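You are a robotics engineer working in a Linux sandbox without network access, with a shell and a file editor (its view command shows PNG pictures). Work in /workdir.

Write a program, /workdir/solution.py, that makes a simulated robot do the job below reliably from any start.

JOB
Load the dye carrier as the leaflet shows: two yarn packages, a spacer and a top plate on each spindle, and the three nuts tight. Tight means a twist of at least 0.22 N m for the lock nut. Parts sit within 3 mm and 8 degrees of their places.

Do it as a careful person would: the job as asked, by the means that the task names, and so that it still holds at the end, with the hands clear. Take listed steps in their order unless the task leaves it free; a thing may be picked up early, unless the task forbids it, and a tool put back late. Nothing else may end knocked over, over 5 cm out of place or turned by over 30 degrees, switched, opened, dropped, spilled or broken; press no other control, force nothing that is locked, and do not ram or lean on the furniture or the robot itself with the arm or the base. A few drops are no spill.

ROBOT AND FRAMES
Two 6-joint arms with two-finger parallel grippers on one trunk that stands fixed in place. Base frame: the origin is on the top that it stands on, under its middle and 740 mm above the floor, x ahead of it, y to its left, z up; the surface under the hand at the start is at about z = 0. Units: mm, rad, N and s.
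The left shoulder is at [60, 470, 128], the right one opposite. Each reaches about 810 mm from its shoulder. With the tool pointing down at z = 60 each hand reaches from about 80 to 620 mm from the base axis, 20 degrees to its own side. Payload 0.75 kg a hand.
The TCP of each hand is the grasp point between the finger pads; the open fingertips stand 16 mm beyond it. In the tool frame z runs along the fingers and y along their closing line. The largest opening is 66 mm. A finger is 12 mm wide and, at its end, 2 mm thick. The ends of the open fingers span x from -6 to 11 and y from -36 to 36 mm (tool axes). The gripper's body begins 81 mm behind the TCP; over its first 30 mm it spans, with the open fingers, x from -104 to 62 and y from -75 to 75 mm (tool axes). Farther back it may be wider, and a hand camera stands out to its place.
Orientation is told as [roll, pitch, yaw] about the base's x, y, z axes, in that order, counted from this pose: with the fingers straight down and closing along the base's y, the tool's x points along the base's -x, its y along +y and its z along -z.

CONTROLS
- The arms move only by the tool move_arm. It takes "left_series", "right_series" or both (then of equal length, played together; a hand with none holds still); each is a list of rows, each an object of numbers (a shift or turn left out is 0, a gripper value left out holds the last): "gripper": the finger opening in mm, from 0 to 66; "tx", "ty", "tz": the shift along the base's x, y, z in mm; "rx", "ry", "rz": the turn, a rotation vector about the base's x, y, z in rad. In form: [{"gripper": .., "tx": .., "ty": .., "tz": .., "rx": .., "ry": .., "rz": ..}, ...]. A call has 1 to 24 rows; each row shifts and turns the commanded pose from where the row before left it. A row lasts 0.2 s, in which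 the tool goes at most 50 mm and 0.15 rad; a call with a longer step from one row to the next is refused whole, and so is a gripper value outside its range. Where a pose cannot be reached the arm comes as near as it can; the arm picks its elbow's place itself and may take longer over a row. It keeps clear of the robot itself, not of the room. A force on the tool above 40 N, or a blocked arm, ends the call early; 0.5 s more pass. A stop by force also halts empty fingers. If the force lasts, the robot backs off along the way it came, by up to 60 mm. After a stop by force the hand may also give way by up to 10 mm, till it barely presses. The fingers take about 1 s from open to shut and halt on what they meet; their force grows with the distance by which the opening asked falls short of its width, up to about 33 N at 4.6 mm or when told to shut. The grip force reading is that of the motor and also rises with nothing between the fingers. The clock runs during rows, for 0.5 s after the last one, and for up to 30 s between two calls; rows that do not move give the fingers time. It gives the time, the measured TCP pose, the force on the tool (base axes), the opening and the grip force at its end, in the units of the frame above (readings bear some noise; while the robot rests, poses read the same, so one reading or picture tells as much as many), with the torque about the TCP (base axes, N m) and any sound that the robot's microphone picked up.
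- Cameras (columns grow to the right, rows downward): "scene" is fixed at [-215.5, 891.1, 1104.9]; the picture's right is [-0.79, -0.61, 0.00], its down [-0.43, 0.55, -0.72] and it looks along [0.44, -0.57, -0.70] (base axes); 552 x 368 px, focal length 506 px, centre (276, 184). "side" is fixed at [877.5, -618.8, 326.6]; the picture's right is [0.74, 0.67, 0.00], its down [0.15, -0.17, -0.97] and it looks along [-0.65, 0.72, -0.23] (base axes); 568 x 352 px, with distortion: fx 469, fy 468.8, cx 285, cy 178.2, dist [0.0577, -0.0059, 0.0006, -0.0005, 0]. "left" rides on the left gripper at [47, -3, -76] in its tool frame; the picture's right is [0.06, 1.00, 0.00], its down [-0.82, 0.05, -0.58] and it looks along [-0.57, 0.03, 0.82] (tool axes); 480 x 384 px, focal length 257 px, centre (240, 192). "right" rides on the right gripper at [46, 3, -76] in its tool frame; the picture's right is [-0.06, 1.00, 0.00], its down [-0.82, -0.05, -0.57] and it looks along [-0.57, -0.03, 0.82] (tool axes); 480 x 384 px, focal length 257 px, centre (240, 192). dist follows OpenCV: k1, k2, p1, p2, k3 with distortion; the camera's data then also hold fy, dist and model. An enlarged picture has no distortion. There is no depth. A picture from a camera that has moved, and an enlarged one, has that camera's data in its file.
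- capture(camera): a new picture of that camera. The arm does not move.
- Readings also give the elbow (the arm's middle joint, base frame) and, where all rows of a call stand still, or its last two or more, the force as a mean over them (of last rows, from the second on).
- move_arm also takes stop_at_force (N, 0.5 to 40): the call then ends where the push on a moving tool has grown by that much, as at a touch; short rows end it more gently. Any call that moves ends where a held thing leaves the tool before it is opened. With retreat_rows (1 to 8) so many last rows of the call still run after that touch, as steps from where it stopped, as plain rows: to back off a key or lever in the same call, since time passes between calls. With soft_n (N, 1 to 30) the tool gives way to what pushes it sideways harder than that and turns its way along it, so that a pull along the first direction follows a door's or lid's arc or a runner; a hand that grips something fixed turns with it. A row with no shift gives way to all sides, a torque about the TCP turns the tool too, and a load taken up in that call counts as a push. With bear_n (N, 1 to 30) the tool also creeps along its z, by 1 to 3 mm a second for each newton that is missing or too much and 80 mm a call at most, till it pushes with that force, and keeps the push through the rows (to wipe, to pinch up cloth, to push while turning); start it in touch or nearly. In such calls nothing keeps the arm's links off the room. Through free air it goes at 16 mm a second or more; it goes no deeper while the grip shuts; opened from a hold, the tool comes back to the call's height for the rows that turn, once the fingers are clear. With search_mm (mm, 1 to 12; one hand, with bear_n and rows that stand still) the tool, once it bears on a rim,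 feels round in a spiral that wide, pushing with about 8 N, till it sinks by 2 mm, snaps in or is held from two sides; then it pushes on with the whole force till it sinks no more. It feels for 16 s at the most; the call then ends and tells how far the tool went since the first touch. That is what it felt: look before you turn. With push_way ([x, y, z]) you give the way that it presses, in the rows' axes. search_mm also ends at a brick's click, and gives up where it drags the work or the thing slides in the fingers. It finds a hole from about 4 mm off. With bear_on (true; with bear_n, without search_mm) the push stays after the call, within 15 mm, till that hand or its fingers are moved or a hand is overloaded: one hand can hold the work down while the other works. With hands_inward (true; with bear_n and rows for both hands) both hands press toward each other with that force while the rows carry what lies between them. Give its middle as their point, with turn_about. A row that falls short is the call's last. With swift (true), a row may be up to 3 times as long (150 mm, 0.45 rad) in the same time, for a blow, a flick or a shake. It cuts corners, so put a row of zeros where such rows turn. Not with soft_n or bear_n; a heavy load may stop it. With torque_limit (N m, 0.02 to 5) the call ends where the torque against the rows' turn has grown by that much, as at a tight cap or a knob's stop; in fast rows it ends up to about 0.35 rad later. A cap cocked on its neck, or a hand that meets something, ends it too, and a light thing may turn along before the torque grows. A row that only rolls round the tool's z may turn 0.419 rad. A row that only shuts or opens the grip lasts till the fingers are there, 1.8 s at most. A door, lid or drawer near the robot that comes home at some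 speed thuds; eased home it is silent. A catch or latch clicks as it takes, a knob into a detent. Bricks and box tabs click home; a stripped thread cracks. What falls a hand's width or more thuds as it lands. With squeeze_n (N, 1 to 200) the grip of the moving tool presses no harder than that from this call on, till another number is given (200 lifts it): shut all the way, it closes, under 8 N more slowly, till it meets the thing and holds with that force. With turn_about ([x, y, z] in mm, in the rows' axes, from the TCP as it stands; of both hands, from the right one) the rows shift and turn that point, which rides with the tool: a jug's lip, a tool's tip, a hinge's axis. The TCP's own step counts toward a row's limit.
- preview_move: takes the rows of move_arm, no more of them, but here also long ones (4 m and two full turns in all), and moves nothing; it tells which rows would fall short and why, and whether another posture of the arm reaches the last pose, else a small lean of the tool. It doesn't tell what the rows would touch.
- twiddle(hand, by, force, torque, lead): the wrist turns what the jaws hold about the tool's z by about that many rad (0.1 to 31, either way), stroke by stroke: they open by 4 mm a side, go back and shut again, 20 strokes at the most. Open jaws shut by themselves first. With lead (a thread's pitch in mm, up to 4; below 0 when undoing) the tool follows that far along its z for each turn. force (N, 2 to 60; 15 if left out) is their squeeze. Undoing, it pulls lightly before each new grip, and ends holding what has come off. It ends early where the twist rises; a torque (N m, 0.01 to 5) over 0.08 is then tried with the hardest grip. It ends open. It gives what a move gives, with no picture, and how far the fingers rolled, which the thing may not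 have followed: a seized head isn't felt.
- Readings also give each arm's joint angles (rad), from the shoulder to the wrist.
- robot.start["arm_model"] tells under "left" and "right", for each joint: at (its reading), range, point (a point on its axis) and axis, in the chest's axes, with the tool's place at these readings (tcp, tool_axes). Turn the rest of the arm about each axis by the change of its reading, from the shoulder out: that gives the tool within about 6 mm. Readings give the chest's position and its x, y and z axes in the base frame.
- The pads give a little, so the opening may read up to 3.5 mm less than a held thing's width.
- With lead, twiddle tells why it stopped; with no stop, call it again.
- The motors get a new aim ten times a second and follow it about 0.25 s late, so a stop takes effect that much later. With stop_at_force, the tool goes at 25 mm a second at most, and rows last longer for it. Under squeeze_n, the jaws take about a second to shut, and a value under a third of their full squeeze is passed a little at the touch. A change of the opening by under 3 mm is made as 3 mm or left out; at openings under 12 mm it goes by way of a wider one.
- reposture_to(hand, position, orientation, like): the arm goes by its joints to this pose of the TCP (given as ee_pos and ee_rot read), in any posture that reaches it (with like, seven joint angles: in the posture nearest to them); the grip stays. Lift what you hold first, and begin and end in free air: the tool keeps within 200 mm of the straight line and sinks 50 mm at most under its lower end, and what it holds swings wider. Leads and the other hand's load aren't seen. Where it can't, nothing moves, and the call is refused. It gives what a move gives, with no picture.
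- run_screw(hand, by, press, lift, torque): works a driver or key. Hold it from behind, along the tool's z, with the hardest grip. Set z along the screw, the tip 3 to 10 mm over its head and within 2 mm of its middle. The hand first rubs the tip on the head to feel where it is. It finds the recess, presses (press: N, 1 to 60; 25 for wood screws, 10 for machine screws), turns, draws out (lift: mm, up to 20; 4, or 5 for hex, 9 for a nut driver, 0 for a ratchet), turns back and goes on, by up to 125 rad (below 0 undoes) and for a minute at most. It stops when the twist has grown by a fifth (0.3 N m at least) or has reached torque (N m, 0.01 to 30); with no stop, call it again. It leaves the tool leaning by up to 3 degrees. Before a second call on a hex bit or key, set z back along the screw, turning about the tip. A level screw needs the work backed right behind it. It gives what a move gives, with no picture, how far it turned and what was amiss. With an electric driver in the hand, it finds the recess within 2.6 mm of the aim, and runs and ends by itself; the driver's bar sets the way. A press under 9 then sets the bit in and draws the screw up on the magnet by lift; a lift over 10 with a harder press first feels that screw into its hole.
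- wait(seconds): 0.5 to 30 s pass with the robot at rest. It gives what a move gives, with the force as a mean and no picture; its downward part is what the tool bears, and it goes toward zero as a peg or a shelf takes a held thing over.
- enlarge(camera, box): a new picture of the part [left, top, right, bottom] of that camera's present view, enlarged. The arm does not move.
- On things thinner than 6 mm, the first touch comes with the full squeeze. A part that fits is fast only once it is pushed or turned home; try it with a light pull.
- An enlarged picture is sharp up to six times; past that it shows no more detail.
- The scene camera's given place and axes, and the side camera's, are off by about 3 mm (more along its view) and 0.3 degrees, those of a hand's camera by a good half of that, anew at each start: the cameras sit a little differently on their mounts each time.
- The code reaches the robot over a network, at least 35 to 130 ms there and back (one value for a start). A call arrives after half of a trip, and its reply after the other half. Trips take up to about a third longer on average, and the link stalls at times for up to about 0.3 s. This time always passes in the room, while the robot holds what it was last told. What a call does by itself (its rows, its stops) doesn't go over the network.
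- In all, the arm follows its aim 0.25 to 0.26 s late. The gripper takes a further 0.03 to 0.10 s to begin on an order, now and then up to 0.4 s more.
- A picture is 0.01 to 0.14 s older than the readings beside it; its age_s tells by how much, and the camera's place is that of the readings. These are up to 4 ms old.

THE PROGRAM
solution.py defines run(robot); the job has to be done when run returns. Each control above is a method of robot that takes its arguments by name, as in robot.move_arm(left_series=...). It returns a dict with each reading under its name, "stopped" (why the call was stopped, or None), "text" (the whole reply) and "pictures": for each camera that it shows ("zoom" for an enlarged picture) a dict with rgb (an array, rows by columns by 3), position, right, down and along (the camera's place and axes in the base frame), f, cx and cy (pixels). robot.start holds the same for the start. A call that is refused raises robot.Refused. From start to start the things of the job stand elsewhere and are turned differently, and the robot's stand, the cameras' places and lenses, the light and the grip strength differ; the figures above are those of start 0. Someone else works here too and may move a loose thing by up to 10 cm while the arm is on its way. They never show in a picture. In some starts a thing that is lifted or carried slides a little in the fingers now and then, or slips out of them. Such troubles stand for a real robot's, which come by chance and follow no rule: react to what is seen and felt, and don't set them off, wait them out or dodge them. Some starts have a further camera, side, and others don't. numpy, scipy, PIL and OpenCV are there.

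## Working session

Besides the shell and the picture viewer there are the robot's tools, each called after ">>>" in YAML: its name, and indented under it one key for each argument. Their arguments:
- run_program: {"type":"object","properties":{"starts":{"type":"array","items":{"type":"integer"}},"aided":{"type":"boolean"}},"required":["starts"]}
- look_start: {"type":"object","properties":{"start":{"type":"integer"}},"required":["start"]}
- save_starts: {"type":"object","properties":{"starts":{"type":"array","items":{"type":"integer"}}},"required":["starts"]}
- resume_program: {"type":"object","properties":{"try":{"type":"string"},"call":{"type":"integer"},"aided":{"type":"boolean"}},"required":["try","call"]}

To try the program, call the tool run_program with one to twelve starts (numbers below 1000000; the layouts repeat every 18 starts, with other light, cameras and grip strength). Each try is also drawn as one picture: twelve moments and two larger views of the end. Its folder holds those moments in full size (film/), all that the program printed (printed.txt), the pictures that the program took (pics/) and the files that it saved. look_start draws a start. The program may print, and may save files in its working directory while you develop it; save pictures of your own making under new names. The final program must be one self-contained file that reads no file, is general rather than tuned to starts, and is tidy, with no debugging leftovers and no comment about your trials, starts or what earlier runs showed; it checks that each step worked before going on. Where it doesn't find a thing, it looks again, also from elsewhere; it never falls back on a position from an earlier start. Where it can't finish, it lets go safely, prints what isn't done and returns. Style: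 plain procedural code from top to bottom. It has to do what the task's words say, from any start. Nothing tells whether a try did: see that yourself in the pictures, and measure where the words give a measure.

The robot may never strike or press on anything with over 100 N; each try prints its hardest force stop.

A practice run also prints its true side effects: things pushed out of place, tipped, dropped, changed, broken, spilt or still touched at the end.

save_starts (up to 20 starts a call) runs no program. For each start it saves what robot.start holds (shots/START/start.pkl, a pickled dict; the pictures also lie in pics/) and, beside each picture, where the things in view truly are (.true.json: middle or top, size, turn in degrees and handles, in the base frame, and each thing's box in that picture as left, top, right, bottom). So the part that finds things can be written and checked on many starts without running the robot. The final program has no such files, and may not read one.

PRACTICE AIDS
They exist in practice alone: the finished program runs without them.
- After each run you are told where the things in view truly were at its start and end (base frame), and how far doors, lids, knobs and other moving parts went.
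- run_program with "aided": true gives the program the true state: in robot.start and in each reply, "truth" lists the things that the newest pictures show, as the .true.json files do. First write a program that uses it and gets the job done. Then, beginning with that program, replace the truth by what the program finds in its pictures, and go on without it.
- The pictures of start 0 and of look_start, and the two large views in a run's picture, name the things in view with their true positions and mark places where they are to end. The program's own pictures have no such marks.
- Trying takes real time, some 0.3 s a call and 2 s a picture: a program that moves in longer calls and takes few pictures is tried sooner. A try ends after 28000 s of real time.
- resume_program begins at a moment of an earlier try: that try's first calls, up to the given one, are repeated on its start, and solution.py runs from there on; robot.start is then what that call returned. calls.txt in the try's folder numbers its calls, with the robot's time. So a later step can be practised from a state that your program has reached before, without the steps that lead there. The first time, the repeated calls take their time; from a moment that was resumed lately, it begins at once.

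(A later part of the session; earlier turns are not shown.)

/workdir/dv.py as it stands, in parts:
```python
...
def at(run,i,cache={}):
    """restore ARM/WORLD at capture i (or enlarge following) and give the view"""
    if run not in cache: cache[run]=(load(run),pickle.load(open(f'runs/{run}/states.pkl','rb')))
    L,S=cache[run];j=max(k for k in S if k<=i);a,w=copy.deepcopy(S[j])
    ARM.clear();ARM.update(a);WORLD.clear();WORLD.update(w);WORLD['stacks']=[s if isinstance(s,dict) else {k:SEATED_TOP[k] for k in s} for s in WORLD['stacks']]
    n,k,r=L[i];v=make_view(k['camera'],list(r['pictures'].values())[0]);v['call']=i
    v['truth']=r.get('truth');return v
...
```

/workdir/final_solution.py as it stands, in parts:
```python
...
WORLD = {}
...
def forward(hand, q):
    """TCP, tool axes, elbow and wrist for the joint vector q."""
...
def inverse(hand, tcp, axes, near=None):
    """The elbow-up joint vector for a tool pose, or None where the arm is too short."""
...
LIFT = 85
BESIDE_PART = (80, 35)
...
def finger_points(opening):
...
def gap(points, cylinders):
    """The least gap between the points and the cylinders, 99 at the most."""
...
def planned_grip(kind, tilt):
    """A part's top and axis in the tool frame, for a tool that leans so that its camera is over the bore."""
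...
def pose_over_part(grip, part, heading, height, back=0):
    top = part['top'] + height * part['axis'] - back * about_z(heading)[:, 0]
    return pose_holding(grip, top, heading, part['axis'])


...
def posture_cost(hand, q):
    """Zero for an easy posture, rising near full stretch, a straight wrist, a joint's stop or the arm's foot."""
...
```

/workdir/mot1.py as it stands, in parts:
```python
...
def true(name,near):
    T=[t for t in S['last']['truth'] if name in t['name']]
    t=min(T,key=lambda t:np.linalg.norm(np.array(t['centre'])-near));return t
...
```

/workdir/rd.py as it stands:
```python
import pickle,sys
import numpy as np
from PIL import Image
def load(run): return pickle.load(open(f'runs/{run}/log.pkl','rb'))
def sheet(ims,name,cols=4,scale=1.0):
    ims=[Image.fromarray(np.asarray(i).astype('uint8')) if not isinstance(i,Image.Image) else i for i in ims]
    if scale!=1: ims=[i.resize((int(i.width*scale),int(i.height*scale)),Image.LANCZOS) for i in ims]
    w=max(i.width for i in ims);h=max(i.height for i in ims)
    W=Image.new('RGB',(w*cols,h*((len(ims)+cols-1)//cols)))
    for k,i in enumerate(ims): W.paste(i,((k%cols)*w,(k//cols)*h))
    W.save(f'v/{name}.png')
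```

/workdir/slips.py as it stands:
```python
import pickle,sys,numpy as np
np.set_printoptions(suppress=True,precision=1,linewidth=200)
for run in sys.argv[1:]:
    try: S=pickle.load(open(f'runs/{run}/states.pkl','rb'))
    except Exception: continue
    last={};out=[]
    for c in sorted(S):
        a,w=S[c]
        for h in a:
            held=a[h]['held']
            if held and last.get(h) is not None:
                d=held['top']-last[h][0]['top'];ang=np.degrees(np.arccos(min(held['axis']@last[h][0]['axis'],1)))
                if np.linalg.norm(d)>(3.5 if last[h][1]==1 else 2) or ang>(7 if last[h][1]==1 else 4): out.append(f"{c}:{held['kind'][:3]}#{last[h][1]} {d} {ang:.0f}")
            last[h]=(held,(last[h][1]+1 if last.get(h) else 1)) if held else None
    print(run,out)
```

```bash
cd /workdir; export PYTHONPATH=$PYTHONPATH:/workdir OMP_NUM_THREADS=1 OPENBLAS_NUM_THREADS=1; python3 - <<'E'
import json,glob
for s in (86,80):
  seen={}
  for f in glob.glob(f'shots/{s}/pics/*.true.json'):
    T=json.load(open(f)); T=T if isinstance(T,list) else T.get('things',T)
    for t in T:
        seen[(t['name'],tuple(t.get('centre',[])))]=t
  for k,t in sorted(seen.items()):
    if any(w in k[0] for w in('nut','tray','spacer')): print(s,{a:b for a,b in t.items() if a!='box'})
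E
sed -n 40,80p dv.py; cat src/x_log.py; python3 - <<'E'
from rd import load,sheet
L=load('024_start72'); ims=[]
for i in (201,204):
    n,k,r=L[i]; ims+= [p['rgb'] for p in r['pictures'].values()]
L=load('024_start80')
for i in (185,188,198,201,220):
    n,k,r=L[i]; ims+= [p['rgb'] for p in r['pictures'].values()]
sheet(ims,'s72',cols=3)
E
```

```text
86 {'name': 'lock nut', 'centre': [219.0, -433.0, 8.0], 'size': [30.0, 30.0, 15.0], 'yaw': 50.0, 'tilt': 0, 'foot_top_z': [0.0, 15.0]}
86 {'name': 'lock nut', 'centre': [243.0, -206.0, 10.0], 'size': [30.0, 30.0, 15.0], 'yaw': -36.0, 'tilt': 18, 'foot_top_z': [-3.0, 23.0]}
86 {'name': 'lock nut', 'centre': [303.0, -260.0, 13.0], 'size': [30.0, 30.0, 15.0], 'yaw': -90.0, 'tilt': 0, 'foot_top_z': [5.0, 20.0]}
86 {'name': 'spacer', 'centre': [348.0, -187.0, 10.0], 'size': [46.0, 46.0, 10.0], 'yaw': 70.0, 'tilt': 0, 'foot_top_z': [5.0, 15.0]}
86 {'name': 'spacer', 'centre': [385.0, -340.0, 10.0], 'size': [46.0, 46.0, 10.0], 'yaw': -90.0, 'tilt': 0, 'foot_top_z': [5.0, 15.0]}
86 {'name': 'spacer', 'centre': [385.0, -260.0, 10.0], 'size': [46.0, 46.0, 10.0], 'yaw': -90.0, 'tilt': 0, 'foot_top_z': [5.0, 15.0]}
80 {'name': 'lock nut', 'centre': [141.0, -253.0, 8.0], 'size': [30.0, 30.0, 15.0], 'yaw': -78.0, 'tilt': 0, 'foot_top_z': [0.0, 15.0]}
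80 {'name': 'lock nut', 'centre': [184.0, -314.0, 13.0], 'size': [30.0, 30.0, 15.0], 'yaw': 137.0, 'tilt': 0, 'foot_top_z': [5.0, 20.0]}
80 {'name': 'lock nut', 'centre': [185.0, -164.0, 13.0], 'size': [30.0, 30.0, 15.0], 'yaw': -141.0, 'tilt': 0, 'foot_top_z': [5.0, 20.0]}
80 {'name': 'spacer', 'centre': [290.0, -177.0, 10.0], 'size': [46.0, 46.0, 10.0], 'yaw': -88.0, 'tilt': 0, 'foot_top_z': [5.0, 15.0]}
80 {'name': 'spacer', 'centre': [295.0, -337.0, 10.0], 'size': [46.0, 46.0, 10.0], 'yaw': -88.0, 'tilt': 0, 'foot_top_z': [5.0, 15.0]}
80 {'name': 'spacer', 'centre': [312.0, -238.0, 10.0], 'size': [46.0, 46.0, 10.0], 'yaw': 94.0, 'tilt': 0, 'foot_top_z': [5.0, 15.0]}
def crop(im,u,h):
    return cv2.getRectSubPix(im,(2*h,2*h),(float(u[0]),float(u[1])))
import copy
def at(run,i,cache={}):
    """restore ARM/WORLD at capture i (or enlarge following) and give the view"""
    if run not in cache: cache[run]=(load(run),pickle.load(open(f'runs/{run}/states.pkl','rb')))
    L,S=cache[run];j=max(k for k in S if k<=i);a,w=copy.deepcopy(S[j])
    ARM.clear();ARM.update(a);WORLD.clear();WORLD.update(w);WORLD['stacks']=[s if isinstance(s,dict) else {k:SEATED_TOP[k] for k in s} for s in WORLD['stacks']]
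    n,k,r=L[i];v=make_view(k['camera'],list(r['pictures'].values())[0]);v['call']=i
    v['truth']=r.get('truth');return v
def raw(run,i,cache={}):
    if run not in cache: cache[run]=load(run)
    return list(cache[run][i][2]['pictures'].values())[0]['rgb']


import time, pickle, copy, traceback
np.set_printoptions(suppress=True,linewidth=250,precision=2)
class Log:
    def __init__(s,robot):
        s.r=robot; s.log=[('start',{},robot.start)]; s.start=robot.start; s.Refused=robot.Refused; s.t=0; s.states={}
    def __getattr__(s,n):
        def f(**k):
            r=getattr(s.r,n)(**k); s.log.append((n,k,r)); s.t=r.get('t') or s.t
            if n=='capture': s.states[len(s.log)-1]=copy.deepcopy((ARM,WORLD))
            return r
        return f
    def save(s):
        pickle.dump(s.log,open('log.pkl','wb'));pickle.dump(s.states,open('states.pkl','wb'))
LOG=[]
def note(*a):
    print('%3d %3.0f'%(len(LOG[0].log)-1,LOG[0].t) if LOG else '',*['%.2f'%x if isinstance(x,(float,np.floating)) else x for x in a],flush=True,file=LOG[1])
def truth(robot):
    for n,k,r in robot.log[::-1]:
        if 'truth' in r: return [(t['name'][:4],t['centre'],t['yaw']) for t in r['truth'] if 'carrier' in t['name'] or ('nut' in t['name'] and t['centre'][2]>100)]
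real_run=run
def run(robot):
    robot=Log(robot);LOG[:]=[robot,open('notes.txt','w')]
    try: real_run(robot)
    except Exception: traceback.print_exc(file=__import__('sys').stdout)
    finally: robot.save();print('cpu',round(time.process_time()))
```

View /workdir/v/s72.png

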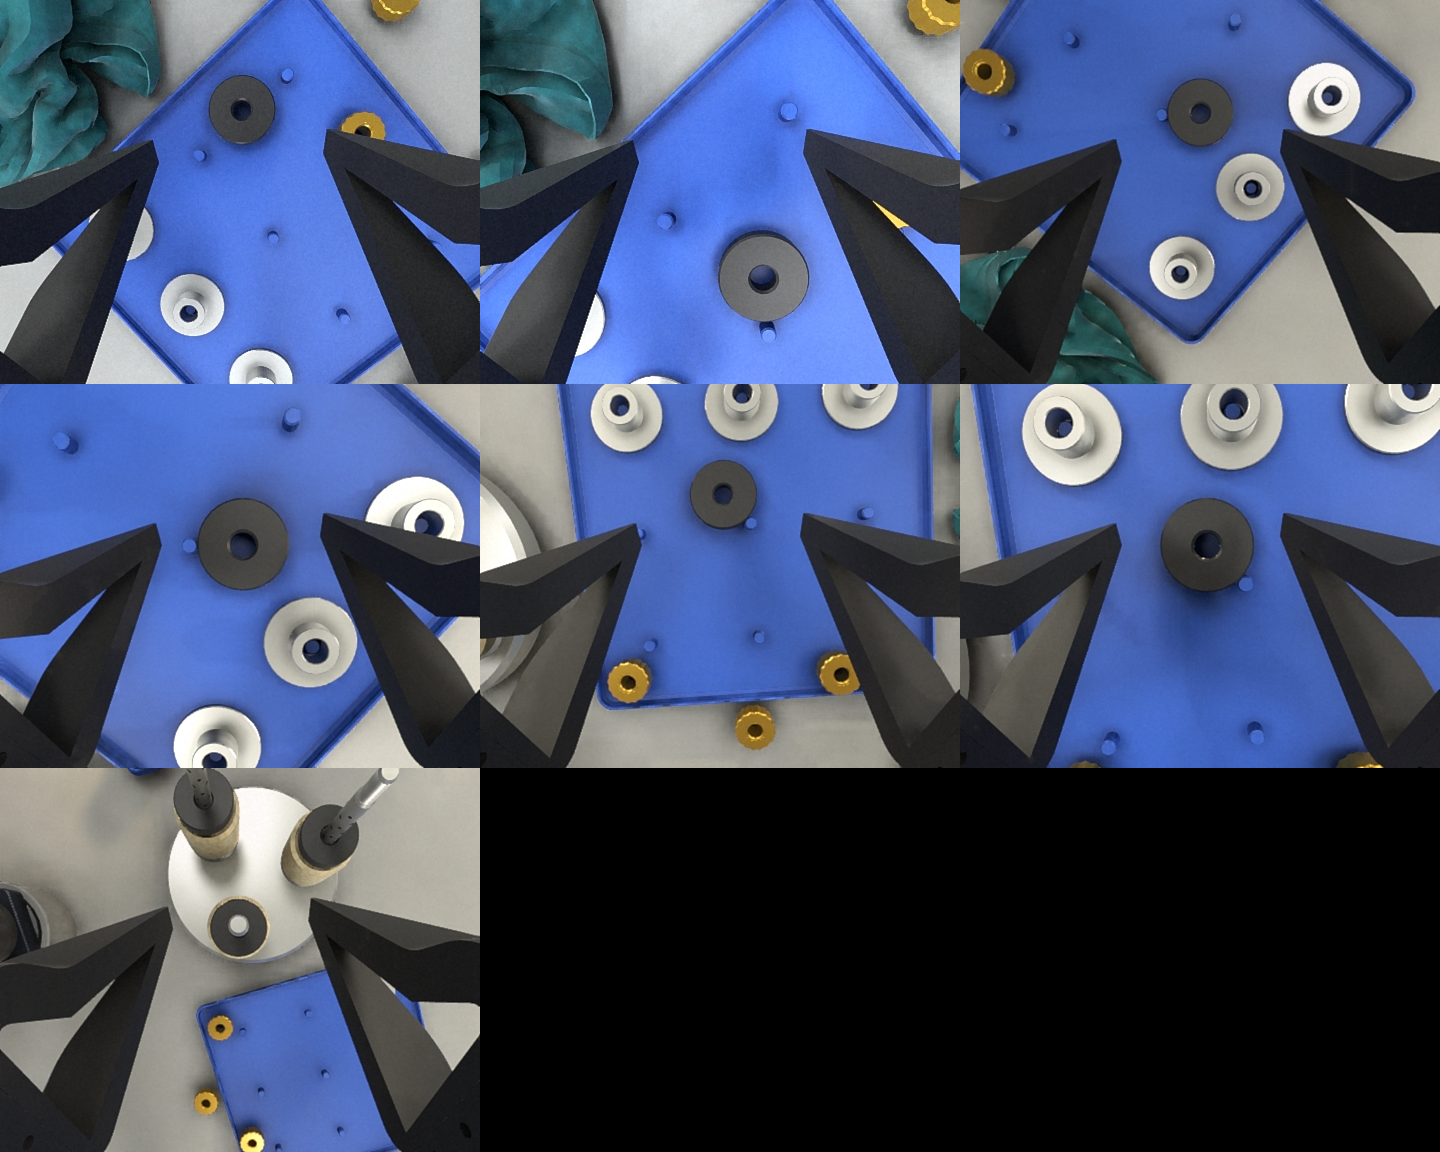

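```bash
cd /workdir; export PYTHONPATH=$PYTHONPATH:/workdir OMP_NUM_THREADS=1 OPENBLAS_NUM_THREADS=1; cat > t_rim.py <<'E'
from dv import *
v=at('024_start86',519)
WORLD['stacks'][1]['nut']=184
part=[p for p in WORLD['loose'] if p['kind']=='nut'][0]; print(part)
r=WORLD['rims']; d=np.hypot(*(r[:,:2]-part['top'][:2]).T); print(r[np.argsort(d)[:3]],np.sort(d)[:3])
grip=planned_grip('nut',np.radians(30))
for h in np.radians(np.arange(0,360,15)):
    way=[inverse('right',*pose_over_part(grip,part,h,*o)) for o in ((0,),(LIFT,),BESIDE_PART)]
    c=max(posture_cost('right',q) for q in way)
    if c==np.inf: print(round(np.degrees(h)),'inf');continue
    tcp,axes,_,_=forward('right',way[0])
    print(round(np.degrees(h)),'%.1f'%c,'open %.1f'%gap(finger_points(42)@axes.T+tcp,r),'shut %.1f'%gap(finger_points(28.5)@axes.T+tcp,r), 'tipz %.1f'%(finger_points(42)@axes.T+tcp)[:,2].min(), way[0][3:])
E
python3 t_rim.py
```

```text
{'kind': 'nut', 'top': array([ 243.12, -203.64,   17.44]), 'axis': array([-0., -0.,  1.]), 'quality': np.float64(0.4598671745475099), 'in_sight': np.float32(0.97390836)}
[[ 256.   -204.61    3.     12.  ]
 [ 256.   -200.34    3.     12.  ]
 [ 256.   -208.88    3.     12.  ]] [12.92 13.3  13.91]
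0 inf
15 inf
30 5.3 open -1.9 shut -0.4 tipz 7.1 [-0.92  0.39 -1.69]
45 9.7 open -2.0 shut -1.9 tipz 7.1 [-0.7   0.21 -2.22]
60 inf
75 7.2 open 2.1 shut -1.9 tipz 7.1 [0.88 0.31 1.85]
90 2.6 open 5.1 shut -1.4 tipz 7.1 [0.91 0.5  1.52]
105 0.0 open 2.5 shut -2.0 tipz 7.1 [0.84 0.67 1.31]
120 0.0 open 0.0 shut -2.6 tipz 7.1 [0.75 0.82 1.14]
135 0.0 open -1.9 shut -1.9 tipz 7.1 [0.65 0.96 1.  ]
150 0.0 open -2.3 shut -0.4 tipz 7.1 [0.55 1.09 0.86]
165 0.0 open 1.5 shut 2.1 tipz 7.1 [0.45 1.2  0.72]
180 0.0 open 2.1 shut 2.1 tipz 7.1 [0.36 1.3  0.57]
195 0.0 open 1.4 shut 2.1 tipz 7.1 [0.26 1.38 0.43]
210 0.0 open -2.4 shut -0.4 tipz 7.1 [0.17 1.43 0.27]
225 0.0 open -1.8 shut -2.5 tipz 7.1 [0.07 1.47 0.11]
240 0.0 open -0.0 shut -2.1 tipz 7.1 [-0.03  1.47 -0.05]
255 0.0 open 2.5 shut -1.9 tipz 7.1 [-0.13  1.45 -0.21]
270 0.0 open 5.1 shut -1.5 tipz 7.1 [-0.23  1.4  -0.36]
285 0.9 open 2.1 shut -2.0 tipz 7.1 [-0.32  1.33 -0.51]
300 4.9 open 1.1 shut -2.7 tipz 7.1 [-0.42  1.24 -0.66]
315 inf
330 inf
345 inf
```

```bash
cd /workdir; export PYTHONPATH=$PYTHONPATH:/workdir; python3 slips.py $(ls runs | grep -E '^02[234]'); grep -l "left the tool" runs/*/notes.txt; grep -n "WORLD\['rims'\])" src/p2_plan.py; grep -n "range(7)" src/*.py; sed -n '/^563 /,/^822 /p' runs/024_start75/notes.txt | grep -v -E 'carrier|fit nut|flat' | cut -c1-170 | head -90
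```

```text
022_start37 ['63:cot#2 [-0.3 -0.6  2.5] 0', '227:spa#2 [-2.1  0.6 -0.6] 1', '389:pla#2 [-2.7  0.1  0. ] 1', '417:pla#2 [-2.9 -0.4  0. ] 1', '484:nut#2 [-2.4 -0.1  0.5] 1', '521:nut#2 [-2.4  0.2 -0.2] 2']
022_start41 ['462:pla#2 [-2.   0.6 -0.1] 1', '495:nut#2 [-2.   0.3  0.4] 0', '571:nut#1 [-0.7  0.8 -3.7] 3', '586:nut#2 [-1.7  1.4 -0.7] 21']
022_start48 ['196:spa#2 [-0.6  0.4 -0.9] 4', '255:spa#2 [0.6 1.7 1.7] 3', '436:pla#2 [-1.8  2.4  0.8] 1', '504:nut#2 [-0.6  1.4  1.4] 1']
022_start51 ['303:pol#2 [-2.4 -0.   1. ] 2', '331:pol#2 [-2.   0.2 -1.4] 1', '366:pol#2 [-2.1  0.5 -0.2] 0', '464:pla#2 [ 0.1 -1.2  2.6] 1', '495:nut#2 [-0.9 -3.   1. ] 1', '515:nut#1 [ 2.5 -1.  -1.2] 9', '527:nut#2 [ 0.8  0.5 -1. ] 6', '569:nut#2 [-0.8 -2.1  0.9] 1']
023_start56 ['351:pla#2 [-0.5 -1.9  0.3] 1', '381:pla#2 [-0.7 -1.9 -0.1] 1', '414:nut#2 [-2.4 -0.1  0.1] 0', '445:nut#2 [-1.5 -1.   1. ] 1', '497:nut#9 [-0.5  1.  -0.8] 9']
023_start61 ['209:spa#2 [-2.  -1.2 -0.7] 2', '430:nut#2 [-3.5  1.4  0.8] 0', '497:nut#1 [ 1.2 -0.  -3.8] 1', '506:nut#2 [-3.5 -0.7  0.3] 0', '527:nut#1 [ 3.  -1.  -1.7] 2']
023_start63 ['195:spa#2 [1.9 1.4 1. ] 3', '223:spa#2 [1.8 1.7 0.9] 2', '369:pla#2 [1.7 1.3 2. ] 1', '396:pla#2 [1.6 1.5 2. ] 1', '427:nut#2 [0.2 1.1 4.2] 1', '456:nut#2 [-1.3 -0.6  1.6] 3', '488:nut#2 [ 1.1 -1.6 -0.7] 6']
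023_start67 ['424:pla#2 [-1.9 -0.9  2.6] 1', '547:nut#12 [-1.8 -0.4  3. ] 4', '596:nut#1 [ 0.5 -1.1 -0.7] 11']
024_start72 ['120:cot#2 [-1.5 -0.3  2. ] 3', '330:pol#2 [-2.6  0.5  4.6] 2', '451:pla#1 [-0.6  0.1 -3.7] 1', '469:pla#2 [ 0.7 -0.   2.2] 0', '506:nut#2 [0.8 0.6 1.9] 1', '561:nut#2 [-0.1 -0.3  2. ] 0', '618:nut#12 [-1.7 -1.   0.7] 4']
024_start75 ['219:spa#2 [-1.2  1.  -1.4] 3', '404:pla#2 [-2.5 -0.3  0.7] 1', '435:nut#2 [-2.3  0.6  0.8] 0', '477:nut#2 [-2.8 -0.1  0.2] 7', '484:nut#3 [ 0.5  0.8 -0.8] 7', '496:nut#4 [ 0.  -1.   0.3] 12', '502:nut#5 [ 0.9 -0.1 -0.9] 10', '533:nut#12 [-3.   0.3  1.8] 1']
024_start76 ['352:pla#1 [ 3.4 -0.1 -3.1] 0', '421:nut#2 [-1.1 -1.6  1.3] 1', '453:nut#2 [-0.7 -2.1  0.2] 1']
024_start78 ['185:spa#2 [ 0.1 -0.4 -0.6] 5', '341:pla#2 [-1.2 -0.1  1.6] 0', '381:pla#2 [0.4 0.9 2.8] 1', '411:pla#2 [0.7 0.2 2.6] 0', '443:nut#2 [ 0.1 -1.4  1.2] 5', '475:nut#2 [ 0.9 -0.8  2.4] 0', '541:nut#2 [ 0.8 -0.   1.9] 1']
024_start80 ['149:spa#2 [ 0.1 -0.4 -0.1] 4', '462:nut#2 [ 0.2 -0.7  2.2] 3', '525:nut#2 [-0.3 -0.6  2.1] 1']
024_start86 ['178:spa#2 [ 1.   2.1 -0. ] 3', '294:pol#2 [-4.  -0.2  2.2] 4', '413:pla#2 [-0.7  2.1  2.8] 1', '443:pla#2 [-0.5  1.6  2.5] 1', '586:nut#2 [0.3 0.2 2. ] 1']
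024_start88 ['215:spa#2 [0.8 2.7 0. ] 1', '340:pla#2 [-1.9  0.4  0.9] 1', '368:pla#2 [-1.1  2.1  0.6] 1', '395:pla#2 [0.3 2.1 0.5] 1', '430:nut#2 [-0.2  2.5  1.1] 1', '457:nut#2 [-0.9  1.8  1.4] 0']
024_start89 ['188:spa#2 [ 0.5 -0.4  0.6] 4', '500:nut#2 [-1.4 -1.1  1.1] 9', '514:nut#4 [ 1.   0.2 -1.8] 1', '540:nut#2 [ 1.4 -1.8 -1. ] 3']
runs/024_start86/notes.txt
152:        cost += 3 * max(5 - gap(fingers @ axes.T + tcp, WORLD['rims']), 0)
src/p5_job.py:216:    for attempt in range(7):
src/p5_job.py:238:    for _ in range(7):
563 871 TIGHTEN {'hand': 'left', 'index': 0, 'tilt': np.float64(0.0), 'heading': np.float64(0.0), 'span': 2.9}
575 893   offset [-0.23  0.75 -3.76] None
576 900   stroke -2.89 [-0.39  0.86  5.58] -0.01 [ 0.8 -0.3  1.3] 28.80
577 904   stroke 2.89 [0.15 1.35 6.46] 0.01 [-6.8  8.1 -5.5] 42.00
579 905   offset [0.72 1.22 6.36] None
581 910   offset [-0.41  1.51 -3.52] None
582 915   stroke -2.88 [-0.33  1.32 -3.45] 0.06 [ 1.6 -2.1  0. ] 28.60
583 920   stroke 2.90 [-0.24  1.46 -3.45] -0.01 [ 1.8 -1.  -0.3] 41.70
585 921   offset [-0.52  1.45 -2.22] None
586 928   stroke -2.89 [-0.61  1.17 -3.09] 0.06 [ 1.3 -1.5  0. ] 28.60
587 933   stroke 2.89 [-0.08  0.94 -0.15] -0.01 [ 1.2 -1.7  0.7] 41.70
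589 934   offset [0.03 0.93 1.23] None
590 943   stroke -2.89 [-0.01  1.35 -0.83] 0.05 [ 6.6 -7.9  8.6] 28.60
591 947   stroke 2.90 [ 0.69  0.56 -0.82] 0.01 [-0.5  0.1 -0.8] 41.70
593 948   offset [1.03 0.64 1.61] None
594 954   stroke -2.88 [0.81 0.75 0.13] 0.05 [-0.3  0.3  0.3] 28.80
595 959   stroke 2.89 [0.67 0.37 2.19] -0.00 [-2.1  1.1 -0.3] 42.00
597 960   offset [0.66 0.51 3.77] None
598 964   stroke 2.61 [0.47 0.49 3.47] 0.05 [-2.4  1.   0.1] 28.80
599 964   stroke 2.33 [0.21 0.13 2.88] 0.09 [ 2.4 -2.6  3.4] 28.80
600 965   stroke 2.04 [-0.13 -0.12  2.88] 0.05 [ 1.8 -3.   5. ] 28.80
601 966   stroke 1.75 [-0.08 -0.49  2.88] 0.05 [ 0.  -0.6  3.4] 28.80
602 967   stroke 1.46 [-0.26 -0.86  2.88] 0.05 [-3.2  4.5 -0.9] 28.80
603 968   stroke 1.17 [-0.7  -1.22  2.29] 0.03 [ 0.  -0.7  3.1] 28.80
604 968   stroke 0.88 [-1.14 -1.11  2.76] 0.04 [ 1.9 -2.6  5.9] 28.80
605 969   stroke 0.59 [-1.4  -0.75  2.76] 0.02 [-5.8  7.4 -0.7] 28.80
606 970   stroke 0.30 [-1.41 -1.48  2.76] 0.01 [-0.3  2.5  2.1] 28.80
607 971   stroke 0.01 [-1.78 -1.01  2.76] 0.04 [ 3.9 -0.7  4.5] 28.80
608 972   stroke -0.28 [-2.01 -0.46  2.29] 0.04 [-5.2  8.9 -3.1] 28.80
609 972   stroke -0.56 [-2.38 -0.16  2.88] 0.05 [-0.1  1.9  0.3] 28.80
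610 973   stroke -0.86 [-2.36 -0.05  2.88] 0.04 [-0.7  1.6 -0.4] 28.80
611 974   stroke -1.14 [-2.23  0.54  1.82] 0.05 [ 2.3 -0.7  1.3] 28.80
612 974   stroke -1.44 [-1.91  0.63  2.88] 0.02 [ 5.8 -5.4  9.6] 28.80
613 975   stroke -1.72 [-1.72  0.75  2.47] 0.06 [1.2 0.1 1.2] 28.80
614 976   stroke -2.02 [-1.43  1.21  2.47] 0.06 [-1.1  2.5 -0.9] 28.80
615 977   stroke -2.30 [-1.18  1.39  1.7 ] 0.04 [-3.3  3.5 -2.9] 28.80
616 978   stroke -2.60 [-0.91  1.56  1.7 ] -0.00 [ 3.1 -5.7  4.3] 28.80
617 978   stroke -2.88 [-0.33  1.36  1.7 ] 0.03 [ 3.1 -3.4  0.9] 28.80
618 983   stroke 2.90 [0.38 1.35 2.88] -0.02 [ 3.3 -3.9  2.7] 41.70
620 984   offset [0.21 1.21 4.49] None
621 987   stroke 2.63 [ 0.16 -0.02  4.08] 0.06 [ 0.6 -2.2  2.5] 29.10
622 988   stroke 2.34 [-0.15 -0.35  4.08] 0.10 [ 1.  -1.1  3.7] 29.10
623 988   stroke 2.05 [-0.24 -0.29  4.08] 0.02 [-0.1 -0.3  4.1] 29.10
624 989   stroke 1.76 [-0.18 -0.93  3.49] 0.07 [-5.5  5.8 -0.3] 29.10
625 990   stroke 1.47 [-0.43 -0.84  3.49] 0.05 [-1.4  3.1  2. ] 29.10
626 990   stroke 1.17 [-0.74 -0.87  3.49] 0.07 [-0.4 -0.2  5.4] 29.10
627 991   stroke 0.88 [-0.06 -1.36  3.49] 0.07 [ 3.8 -4.3 10.9] 29.10
628 992   stroke 0.60 [-0.69 -1.45  3.13] 0.07 [-2.6  2.8  0.6] 28.80
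629 993   stroke 0.31 [-1.23 -1.24  2.6 ] 0.04 [1.  0.1 1.3] 28.80
630 994   stroke 0.01 [-1.33 -0.83  2.6 ] 0.06 [ 1.  -1.2  2.5] 28.80
631 994   stroke -0.27 [-1.51 -0.42  2.6 ] 0.05 [ 0.3 -0.1  0.2] 28.80
632 995   stroke -0.57 [-1.85 -0.41  2.6 ] 0.06 [ 0.3  1.  -0.5] 28.80
633 996   stroke -0.85 [-1.76 -0.03  2.55] 0.04 [-6.4  9.3 -3. ] 28.60
634 997   stroke -1.14 [-1.89 -0.08  2.55] 0.02 [ 2.  -2.   2.3] 28.60
635 998   stroke -1.43 [-1.83  0.47  2.55] 0.03 [ 2.9 -4.8  2.5] 28.60
636 998   stroke -1.73 [-1.68  0.57  2.55] 0.01 [-2.5  3.9 -0.6] 28.60
637 999   stroke -2.01 [-0.93  0.77  2.55] 0.06 [-0.5  0.7 -0.9] 28.60
638 1000   stroke -2.30 [-0.67  1.01  2.55] 0.03 [-0.6 -0.1 -0.1] 28.60
639 1001   stroke -2.59 [-0.32  0.7   2.55] 0.06 [-0.8  1.7  0.7] 28.60
640 1002   stroke -2.88 [-0.19  0.74  1.49] 0.06 [ 2.5 -1.2  2.2] 28.60
641 1006   stroke 2.89 [ 1.01  0.53 -1.29] 0.01 [-2.6  3.8 -2.4] 41.70
643 1007   offset [1.25 1.05 0.61] None
644 1011   stroke 2.62 [ 0.33  0.05 -0.44] 0.04 [-0.4  1.1 -0.7] 28.80
645 1011   stroke 2.33 [ 0.33 -0.05 -0.44] 0.02 [ 2.2 -3.6  0.4] 28.80
646 1012   stroke 2.04 [ 0.3  -0.14 -0.44] 0.08 [ 1.4 -1.5  2.3] 28.80
647 1013   stroke 1.75 [ 0.29 -0.42 -0.44] 0.08 [ 0.9 -0.1 -0.2] 28.80
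648 1014   stroke 1.46 [ 0.16 -0.48 -0.44] 0.04 [ 1.8 -1.2  1.9] 28.80
649 1014   stroke 1.17 [-0.11 -0.79 -1.04] 0.04 [ 3.6 -4.4  8.2] 28.80
650 1015   stroke 0.88 [-0.69 -1.16 -1.34] 0.06 [-4.6  5.1 -0.3] 28.80
651 1016   stroke 0.59 [-0.99 -0.91 -1.34] 0.06 [-3.2  5.6 -0.8] 28.80
652 1017   stroke 0.31 [-1.21 -0.6  -1.34] 0.09 [-4.7  7.7 -2.2] 28.80
653 1018   stroke 0.02 [-1.54 -0.64 -0.39] 0.07 [-7.6 10.2 -4.6] 28.80
654 1018   stroke -0.27 [-1.67 -0.17 -0.86] 0.13 [-1.8  3.1  0.8] 28.80
655 1019   stroke -0.54 [-1.86 -0.06 -0.86] 0.31 [-0.7  2.2  2. ] 28.80
656 1021   stroke 0.41 [ 0.27 -0.93 -0.85] -0.03 [-3.3  3.5 -2.4] 42.00
658 1022   offset [ 0.95 -0.22 -0.35] None
667 1031   twists [0.07 0.11 0.25 0.18 0.23 0.29 0.24 0.21] [-8.6 11.5 -4.4] 29.10 [-1.23 -0.31  0.33]
668 1032   stroke 0.15 [  1.72  -0.69 -11.62] -0.03 [  8.4 -10.2   3.2] 42.00
670 1033   offset [  1.7   -0.5  -10.71] None
672 1038   offset [ 0.34 -1.11 -2.45] None
681 1045   twists [ 0.16  0.15  0.14 -0.05  0.08  0.03  0.15  0.12] [ -7.1   9.8 -11.4] 28.60 [-2.28 -0.05  4.98]
682 1047   stroke -0.14 [ 0.47 -0.9  -2.7 ] -0.02 [ 6.3 -7.8  3.3] 41.70
684 1048   offset [ 0.32 -0.69 -1.62] None
693 1057   twists [0.2  0.17 0.14 0.15 0.15 0.11 0.05 0.08] [ -8.2  11.9 -10.8] 28.60 [-1.78 -0.53 -0.33]
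694 1058   stroke 0.34 [ 1.92 -0.01 -8.01] -0.06 [ 3.6 -4.3  1.4] 41.70
696 1060   offset [ 1.86 -0.31 -6.9 ] None
698 1064   offset [ 0.12 -0.37 -0.68] None
707 1072   twists [0.15 0.05 0.08 0.09 0.15 0.15 0.05 0.17] [-3.1  5.2  0.2] 28.30 [-3.44  0.2   6.2 ]
708 1073   stroke 0.07 [ 1.12 -0.77  2.38] -0.02 [ 4.  -4.3  2.5] 42.30
710 1074   offset [ 1.21 -0.85  1.64] None
```

```bash
cd /workdir; for s in 75 80 86 89; do echo == $s; grep -E 'twists|TIGHTEN|pulled' runs/024_start$s/notes.txt | cut -c1-135; cat runs/024_start$s/printed.txt | head -1; done; cat tw.py | head -30
```

```text
== 75
563 871 TIGHTEN {'hand': 'left', 'index': 0, 'tilt': np.float64(0.0), 'heading': np.float64(0.0), 'span': 2.9}
667 1031   twists [0.07 0.11 0.25 0.18 0.23 0.29 0.24 0.21] [-8.6 11.5 -4.4] 29.10 [-1.23 -0.31  0.33]
681 1045   twists [ 0.16  0.15  0.14 -0.05  0.08  0.03  0.15  0.12] [ -7.1   9.8 -11.4] 28.60 [-2.28 -0.05  4.98]
693 1057   twists [0.2  0.17 0.14 0.15 0.15 0.11 0.05 0.08] [ -8.2  11.9 -10.8] 28.60 [-1.78 -0.53 -0.33]
707 1072   twists [0.15 0.05 0.08 0.09 0.15 0.15 0.05 0.17] [-3.1  5.2  0.2] 28.30 [-3.44  0.2   6.2 ]
719 1083   twists [0.1  0.1  0.03 0.08 0.11 0.18 0.21 0.26] [-2.   2.4  0.7] 28.60 [-0.39 -0.84  1.02]
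731 1095   twists [0.17 0.12 0.17 0.09 0.11 0.07 0.05 0.12] [ 1.9 -1.6  0.9] 28.60 [-0.62 -0.25 -1.02]
731 1095   pulled seated
735 1098 TIGHTEN {'hand': 'left', 'index': 0, 'tilt': np.float64(0.0), 'heading': np.float64(0.0), 'span': 2.9}
756 1130   twists [0.08 0.14 0.22 0.11 0.14 0.08] [-5.9  6.2  4.8] 25.80 [-8.11 -0.74  5.25]
768 1142   twists [0.25 0.08 0.06 0.1  0.15 0.22 0.24 0.3 ] [-12.6  15.8  -2.8] 28.30 [-5.06  0.34  2.2 ]
782 1156   twists [0.07 0.19 0.11 0.12 0.06 0.05 0.16 0.15] [ -8.3  12.4 -10. ] 28.00 [-5.63 -0.1   7.78]
794 1168   twists [0.13 0.14 0.18 0.22 0.25 0.28 0.14 0.19] [-8.  10.1 -2.9] 29.10 [-1.9   0.11  0.23]
808 1181   twists [0.12 0.16 0.1  0.02 0.09 0.03 0.1  0.12] [ -5.4   7.6 -11.2] 28.60 [-3.14 -0.09  5.31]
820 1193   twists [ 0.21  0.18  0.17 -0.    0.17  0.15  0.2   0.11] [0.8 0.4 0.9] 28.60 [-3.83 -0.8  -3.24]
820 1193   pulled tight
822 1196 TIGHTEN {'hand': 'left', 'index': 1, 'tilt': np.float64(0.0), 'heading': np.float64(0.0), 'span': 2.9}
918 1331   twists [0.11 0.11 0.16 0.19 0.19 0.18 0.23 0.24] [-2.5  3.6  0.7] 28.80 [-0.73 -0.65  3.81]
930 1342   twists [0.22 0.2  0.15 0.09 0.18 0.09 0.01 0.08] [0.5 0.7 1.1] 28.80 [-1.48 -0.57  1.61]
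942 1353   twists [0.05 0.12 0.16 0.17 0.19 0.17 0.18 0.13] [-2.3  2.8 -2.4] 28.80 [-2.05 -0.56  1.66]
954 1365   twists [0.15 0.13 0.09 0.06 0.04 0.21 0.19 0.22] [-1.8  2.4 -0.1] 28.80 [-1.23 -0.54 -0.12]
966 1377   twists [0.25 0.19 0.2  0.18 0.12 0.12 0.13 0.05] [-1.2  3.2  0.1] 28.80 [-1.32 -0.57 -0.36]
978 1388   twists [0.07 0.12 0.16 0.21 0.24 0.14 0.1  0.21] [-1.5  0.6 -0.3] 28.80 [-0.93 -0.43  0.69]
978 1388   pulled seated
982 1391 TIGHTEN {'hand': 'left', 'index': 1, 'tilt': np.float64(0.0), 'heading': np.float64(0.0), 'span': 2.9}
1002 1421   twists [0.24 0.13 0.17 0.14 0.16 0.07 0.08 0.05] [-3.9  4.7 -5.1] 28.60 [-0.33 -0.55 -0.33]
1014 1432   twists [0.16 0.18 0.16 0.24 0.16 0.15 0.11 0.11] [-0.8  1.2  0. ] 29.10 [-1.56 -0.57 -1.46]
1026 1443   twists [0.1  0.15 0.09 0.07 0.09 0.15 0.13 0.14] [-2.3  2.9 -5.2] 28.60 [ 0.18 -0.49  1.28]
1038 1454   twists [0.22 0.14 0.18 0.12 0.14 0.09 0.13 0.16] [-0.9  0.8  0.1] 28.60 [-0.4  -0.48 -1.06]
1050 1465   twists [0.22 0.23 0.22 0.1  0.17 0.14 0.11 0.03] [-2.7  5.5 -3.7] 29.10 [-0.81 -0.18  2.3 ]
1062 1477   twists [0.07 0.09 0.11 0.17 0.16 0.26 0.18 0.18] [-3.5  2.6 -1.1] 28.80 [-0.52 -0.1   2.59]
1062 1477   pulled seated
1066 1480 TIGHTEN {'hand': 'left', 'index': 1, 'tilt': np.float64(0.0), 'heading': np.float64(0.0), 'span': 2.9}
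1086 1512   twists [0.21 0.2  0.24 0.11 0.12 0.1  0.12 0.07] [-3.7  2.6 -2.7] 28.60 [-0.33 -0.34  1.07]
1098 1523   twists [0.05 0.15 0.16 0.2  0.23 0.24 0.17 0.13] [-0.8  3.  -3. ] 29.10 [-1.33 -0.16  0.19]
1110 1535   twists [0.17 0.11 0.1  0.04 0.04 0.03 0.11 0.16] [-2.3  2.5  0. ] 28.60 [-0.74 -0.12  2.22]
1122 1547   twists [0.2  0.22 0.16 0.08 0.09 0.02 0.09 0.06] [-2.8  4.2 -4.4] 28.60 [-1.32  0.33  1.18]
1134 1558   twists [0.22 0.32 0.3  0.28 0.31 0.35 0.29 0.22] [-2.5  5.6 -0.1] 29.10 [-1.97  0.07  1.09]
1146 1569   twists [0.13 0.1  0.09 0.11 0.1  0.13 0.17 0.22] [-1.5  4.  -1.3] 28.60 [-1.83 -0.56  2.52]
1146 1569   pulled tight
1148 1571 TIGHTEN {'hand': 'left', 'index': 2, 'tilt': np.float64(0.0), 'heading': np.float64(0.0), 'span': 2.9}
1247 1707   twists [0.24 0.17 0.19 0.11 0.17 0.07 0.07 0.05] [ 2.  -4.   6.7] 29.10 [0.13 0.55 1.6 ]
1261 1721   twists [0.02 0.03 0.11 0.17 0.15 0.13 0.18 0.09] [ -5.2  11.8 -11.5] 28.60 [-3.81  0.17  4.77]
1272 1731   twists [0.09 0.08 0.08 0.07 0.13 0.22 0.36] [-2.9  4.5  3.7] 28.60 [0.45 0.42 4.09]
1272 1731   pulled tight
The carrier is loaded. The nuts are tight at 0.30, 0.35 and 0.36 N m.
== 80
529 811 TIGHTEN {'hand': 'right', 'index': 0, 'tilt': np.float64(0.0), 'heading': np.float64(0.0), 'span': 2.9}
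606 972   twists [0.19 0.24 0.24 0.27 0.24 0.28 0.27 0.22] [-1.5 -5.3  0.5] 28.80 [-0.56 -0.86  3.66]
620 991   twists [0.21 0.2  0.15 0.15 0.2  0.21 0.29 0.32] [5.  6.4 0.1] 26.90 [ 0.45 -0.43 -4.38]
634 1010   twists [0.32 0.35 0.3  0.33 0.27 0.19 0.19 0.2 ] [6.2 9.6 3.6] 28.80 [ 0.05 -0.36 -2.54]
648 1029   twists [0.17 0.19 0.19 0.27 0.29 0.33 0.31 0.27] [3.8 7.2 0.3] 28.60 [ 0.3  -0.78 -1.02]
660 1045   twists [0.29 0.19 0.19 0.14 0.21 0.12 0.19 0.34] [2.9 1.6 7.9] 28.60 [-1.42 -1.34  3.69]
674 1063   twists [0.35 0.34 0.29 0.32 0.24 0.23 0.16 0.19] [ 2.7  4.4 -0.2] 28.80 [ 0.11 -0.56 -2.27]
674 1063   pulled tight
676 1065 TIGHTEN {'hand': 'left', 'index': 1, 'tilt': np.float64(0.0), 'heading': np.float64(0.0), 'span': 2.9}
754 1228   twists [0.19 0.1  0.14 0.17 0.2  0.26 0.28 0.29] [-3.2  5.9 -0.1] 28.60 [-0.35  1.33  0.49]
766 1243   twists [0.23 0.26 0.24 0.22 0.19 0.16 0.13 0.16] [ 0.6 -0.8  0.4] 28.60 [-0.62  0.98 -1.12]
778 1260   twists [0.17 0.23 0.31 0.25 0.27 0.33 0.32 0.32] [-0.4  1.9  1.6] 28.70 [-1.64  0.05 -1.41]
790 1276   twists [0.19 0.16 0.14 0.08 0.11 0.17 0.23 0.3 ] [ 0.2 -2.3  3.6] 28.60 [-0.09  0.95 -0.87]
802 1291   twists [0.32 0.21 0.25 0.26 0.24 0.18 0.16 0.13] [-0.4 -0.1  1.9] 28.60 [ 0.39  0.21 -1.32]
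814 1306   twists [0.18 0.23 0.31 0.3  0.35 0.34 0.22 0.3 ] [-2.5  4.5 -0.3] 28.70 [-1.97  0.01 -1.93]
814 1306   pulled tight
816 1308 TIGHTEN {'hand': 'right', 'index': 2, 'tilt': np.float64(0.0), 'heading': np.float64(0.0), 'span': 2.9}
879 1463   twists [0.2  0.24 0.22 0.21 0.22 0.18 0.13 0.13] [2.2 3.7 8.5] 28.80 [ 0.27 -0.79 -0.92]
891 1478   twists [0.18 0.21 0.26 0.24 0.23 0.24 0.25 0.18] [1.9 3.4 9. ] 28.70 [1.19 0.61 2.73]
903 1493   twists [0.21 0.15 0.1  0.12 0.19 0.22 0.32 0.28] [1.9 3.2 8.9] 28.80 [ 0.87 -1.35  1.21]
915 1507   twists [0.31 0.27 0.2  0.23 0.24 0.15 0.15 0.11] [0.7 4.4 5.2] 28.80 [ 0.96 -0.34  1.56]
927 1520   twists [0.13 0.14 0.14 0.28 0.27 0.21 0.23 0.23] [1.5 1.  7.5] 28.60 [ 0.35 -0.4   2.21]
939 1536   twists [0.2  0.13 0.12 0.15 0.15 0.21 0.24 0.28] [2.  3.7 9.9] 28.80 [ 0.17 -0.18  1.31]
939 1536   pulled tight
The carrier is loaded. The nuts are tight at 0.35, 0.35 and 0.32 N m.
== 86
590 912 TIGHTEN {'hand': 'right', 'index': 0, 'tilt': np.float64(0.0), 'heading': np.float64(0.0), 'span': 2.9}
688 1055   twists [0.18 0.14 0.12 0.01 0.15 0.19 0.21 0.21] [0.9 1.7 3. ] 28.70 [-0.18 -0.57  2.44]
700 1066   twists [0.26 0.25 0.28 0.27 0.22 0.24 0.2  0.11] [ 3.4  6.5 10. ] 28.70 [-0.31 -1.03  1.34]
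711 1078   twists [0.16 0.13 0.12 0.17 0.26 0.34 0.4 ] [-1.5 -3.1  3.9] 28.70 [-1.08 -0.76  0.79]
711 1078   pulled tight
713 1081 TIGHTEN {'hand': 'left', 'index': 1, 'tilt': np.float64(0.0), 'heading': np.float64(0.0), 'span': 2.9}
813 1231   twists [0.24 0.22 0.2  0.16 0.13 0.09 0.13 0.22] [-2.9  3.7  0.6] 28.70 [-0.17 -0.1   2.14]
825 1243   twists [0.23 0.25 0.34 0.33 0.24 0.23 0.27 0.18] [-4.   6.8 -2.4] 28.70 [-1.93 -0.58 -0.64]
837 1254   twists [0.13 0.13 0.07 0.11 0.11 0.19 0.23 0.24] [-3.7  5.4 -5.2] 28.70 [-1.57 -0.59 -2.1 ]
849 1266   twists [0.27 0.24 0.21 0.14 0.16 0.1  0.14 0.18] [-3.4  3.  -0.9] 28.30 [-1.24  0.3  -1.53]
861 1277   twists [0.26 0.27 0.32 0.32 0.29 0.22 0.17 0.13] [-1.8  3.4 -3.7] 29.00 [-0.12 -0.29 -1.12]
873 1288   twists [ 0.17  0.1  -0.    0.11  0.16  0.21  0.22  0.27] [-2.9  4.7 -2.5] 28.70 [-1.75 -0.49 -3.21]
873 1288   pulled tight
875 1291 TIGHTEN {'hand': 'right', 'index': 2, 'tilt': np.float64(0.0), 'heading': np.float64(0.0), 'span': 2.9}
971 1428   twists [0.17 0.08 0.1  0.14 0.12 0.26 0.25 0.33] [0.1 2.4 7.9] 28.70 [-0.18 -0.64  2.06]
979 1437   twists [0.32 0.36 0.35 0.41] [-1.2 -2.3  7.2] 28.70 [-0.77 -0.36  1.94]
979 1437   pulled tight
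The carrier is loaded. The nuts are tight at 0.40, 0.34 and 0.41 N m.
== 89
544 856 TIGHTEN {'hand': 'right', 'index': 0, 'tilt': np.float64(0.20943951023931956), 'heading': np.float64(0.8726646259971648), 'span
649 1266   twists [0.13 0.16 0.24 0.2  0.28 0.22 0.23 0.23] [ 1.6  0.  -0.6] 28.80 [ 0.81 -0.23  3.06]
661 1282   twists [0.2  0.16 0.15 0.05 0.11 0.21 0.23 0.28] [ 1.1 -0.5  2.3] 28.60 [1.18 0.21 0.98]
667 1292   twists [0.31 0.37] [-3.3 -7.   0.6] 28.60 [-1.22  0.31 -1.45]
667 1292   pulled tight
669 1294 TIGHTEN {'hand': 'left', 'index': 1, 'tilt': np.float64(0.0), 'heading': np.float64(0.0), 'span': 2.9}
769 1460   twists [0.23 0.2  0.17 0.16 0.14 0.08 0.16 0.16] [ 2.7 -6.5  7.3] 28.60 [-0.3  -0.46 -0.  ]
781 1471   twists [0.22 0.24 0.3  0.26 0.29 0.19 0.25 0.15] [ 2.6 -5.9  9.3] 28.80 [ 0.2  -0.41  0.82]
793 1482   twists [0.16 0.11 0.12 0.16 0.2  0.19 0.27 0.36] [ 0.1 -1.1  4.7] 28.60 [-1.02  0.2   2.63]
793 1482   pulled tight
795 1484 TIGHTEN {'hand': 'right', 'index': 2, 'tilt': np.float64(0.0), 'heading': np.float64(0.0), 'span': 2.9}
873 1640   twists [0.21 0.21 0.18 0.19 0.15 0.17 0.14 0.2 ] [3.  2.8 4.8] 28.60 [1.23 0.3  2.11]
882 1654   twists [0.24 0.3  0.33 0.3  0.38] [2.  1.  9.4] 28.60 [0.12 0.81 3.58]
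882 1654   pulled tight
The carrier is loaded. The nuts are tight at 0.37, 0.36 and 0.38 N m.
import sys,re,pickle
import numpy as np
run=sys.argv[1];a,b=int(sys.argv[2]),int(sys.argv[3])
L=pickle.load(open(f'runs/{run}/log.pkl','rb'))
for i in range(a,min(b,len(L))):
    n,k,r=L[i]
    if n not in('move_arm','twiddle'): continue
    h='left' if 'left_series' in k or k.get('hand')=='left' else 'right'
    tcp=np.array(r[h+'_ee_pos'])
    nut=[t for t in r.get('truth',[]) if 'nut' in t['name']];nut=min(nut,key=lambda t:np.linalg.norm(t['centre']-tcp)) if nut else None
    car=[t for t in r.get('truth',[]) if 'carrier' in t['name']]
    print(i,round(r['t']),len(k.get(h+'_series',[])),k.get('squeeze_n',''),'roll',r[h+'_joint angles'][6],'yaw%.0f'%np.degrees(r[h+'_ee_rot'][2]),'w',r[h+'_gripper_width'],'F',r[h+'_grip_force'],'tq',r[h+'_ft_torque'][2],'nut',nut and (nut['centre'][2],nut['yaw'],nut['foot_top_z'][1]),'car',car and car[0]['yaw'],(r['stopped'] or '')[:50])
```

```bash
cd /workdir; export PYTHONPATH=$PYTHONPATH:/workdir; cat > t_gf.py <<'E'
from rd import load
import numpy as np,re,os,sys
for run in sys.argv[1:]:
    L=load(run); out=[]
    for h in ('left','right'):
        f=[r[h+'_grip_force'] for n,k,r in L[1:] if h+'_grip_force' in r and abs(r[h+'_gripper_width']-28.6)<0.5]
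        out.append(f'{h} {np.median(f):.1f}' if f else f'{h} -')
    tw=[]
    for l in open(f'runs/{run}/notes.txt'):
        if 'TIGHTEN' in l: key=re.search(r"'index': (\d)",l).group(1)+l.split("'hand': '")[1][0]
        m=re.search(r'twists \[([^\]]*)\]',l)
        if m: tw.append((key,[float(x) for x in m.group(1).split()]))
    s={}
    for k,t in tw:
        if len(t)>1: s.setdefault(k,[]).append(max(np.convolve(t,[.5,.5],'valid')))
    print(run,*out,{k:round(max(v),2) for k,v in s.items()})
E
python3 t_gf.py $(ls runs | grep -E '^02[234]') | sed 's/np.float64//g'
```

```text
Traceback (most recent call last):
  File "/workdir/t_gf.py", line 9, in <module>
    for l in open(f'runs/{run}/notes.txt'):
             ~~~~^^^^^^^^^^^^^^^^^^^^^^^^^
FileNotFoundError: [Errno 2] No such file or directory: 'runs/022_start37/notes.txt'
```

```bash
cd /workdir; export PYTHONPATH=$PYTHONPATH:/workdir; sed -i "s#open(f'runs/{run}/notes.txt')#open(f'runs/{run}/notes.txt' if os.path.exists(f'runs/{run}/notes.txt') else f'runs/{run}/printed.txt')#" t_gf.py; python3 t_gf.py $(ls runs | grep -E '^02[234]') | sed 's/np.float64//g'
```

```text
022_start37 left 27.7 right 27.9 {}
022_start41 left 24.8 right 24.8 {}
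022_start48 left 32.7 right 32.9 {}
022_start51 left 25.0 right 24.9 {}
023_start56 left 30.0 right 30.0 {'0l': (0.38), '1l': (0.36), '2l': (0.34)}
023_start61 left - right 28.0 {'0r': (0.36), '1r': (0.36), '2r': (0.35)}
023_start63 left 33.1 right 33.0 {'0l': (0.34), '1l': (0.32), '2r': (0.38)}
023_start67 left 24.0 right 24.0 {'0l': (0.27), '1l': (0.36), '2l': (0.33)}
024_start72 left 32.9 right 33.0 {'0l': (0.36), '1l': (0.31), '2r': (0.34)}
024_start75 left 20.0 right 20.1 {'0l': (0.27), '1l': (0.33), '2l': (0.29)}
024_start76 left 28.0 right 28.0 {'0r': (0.37), '1l': (0.32), '2r': (0.36)}
024_start78 left 33.0 right 33.1 {'0l': (0.34), '1l': (0.36), '2l': (0.39)}
024_start80 left 26.0 right 26.0 {'0r': (0.34), '1l': (0.34), '2r': (0.3)}
024_start86 left 26.0 right 26.0 {'0r': (0.37), '1l': (0.34), '2r': (0.38)}
024_start88 left 33.0 right 32.9 {'0r': (0.32), '1l': (0.38), '2r': (0.36)}
024_start89 left 23.9 right 24.0 {'0r': (0.34), '1l': (0.32), '2r': (0.34)}
```

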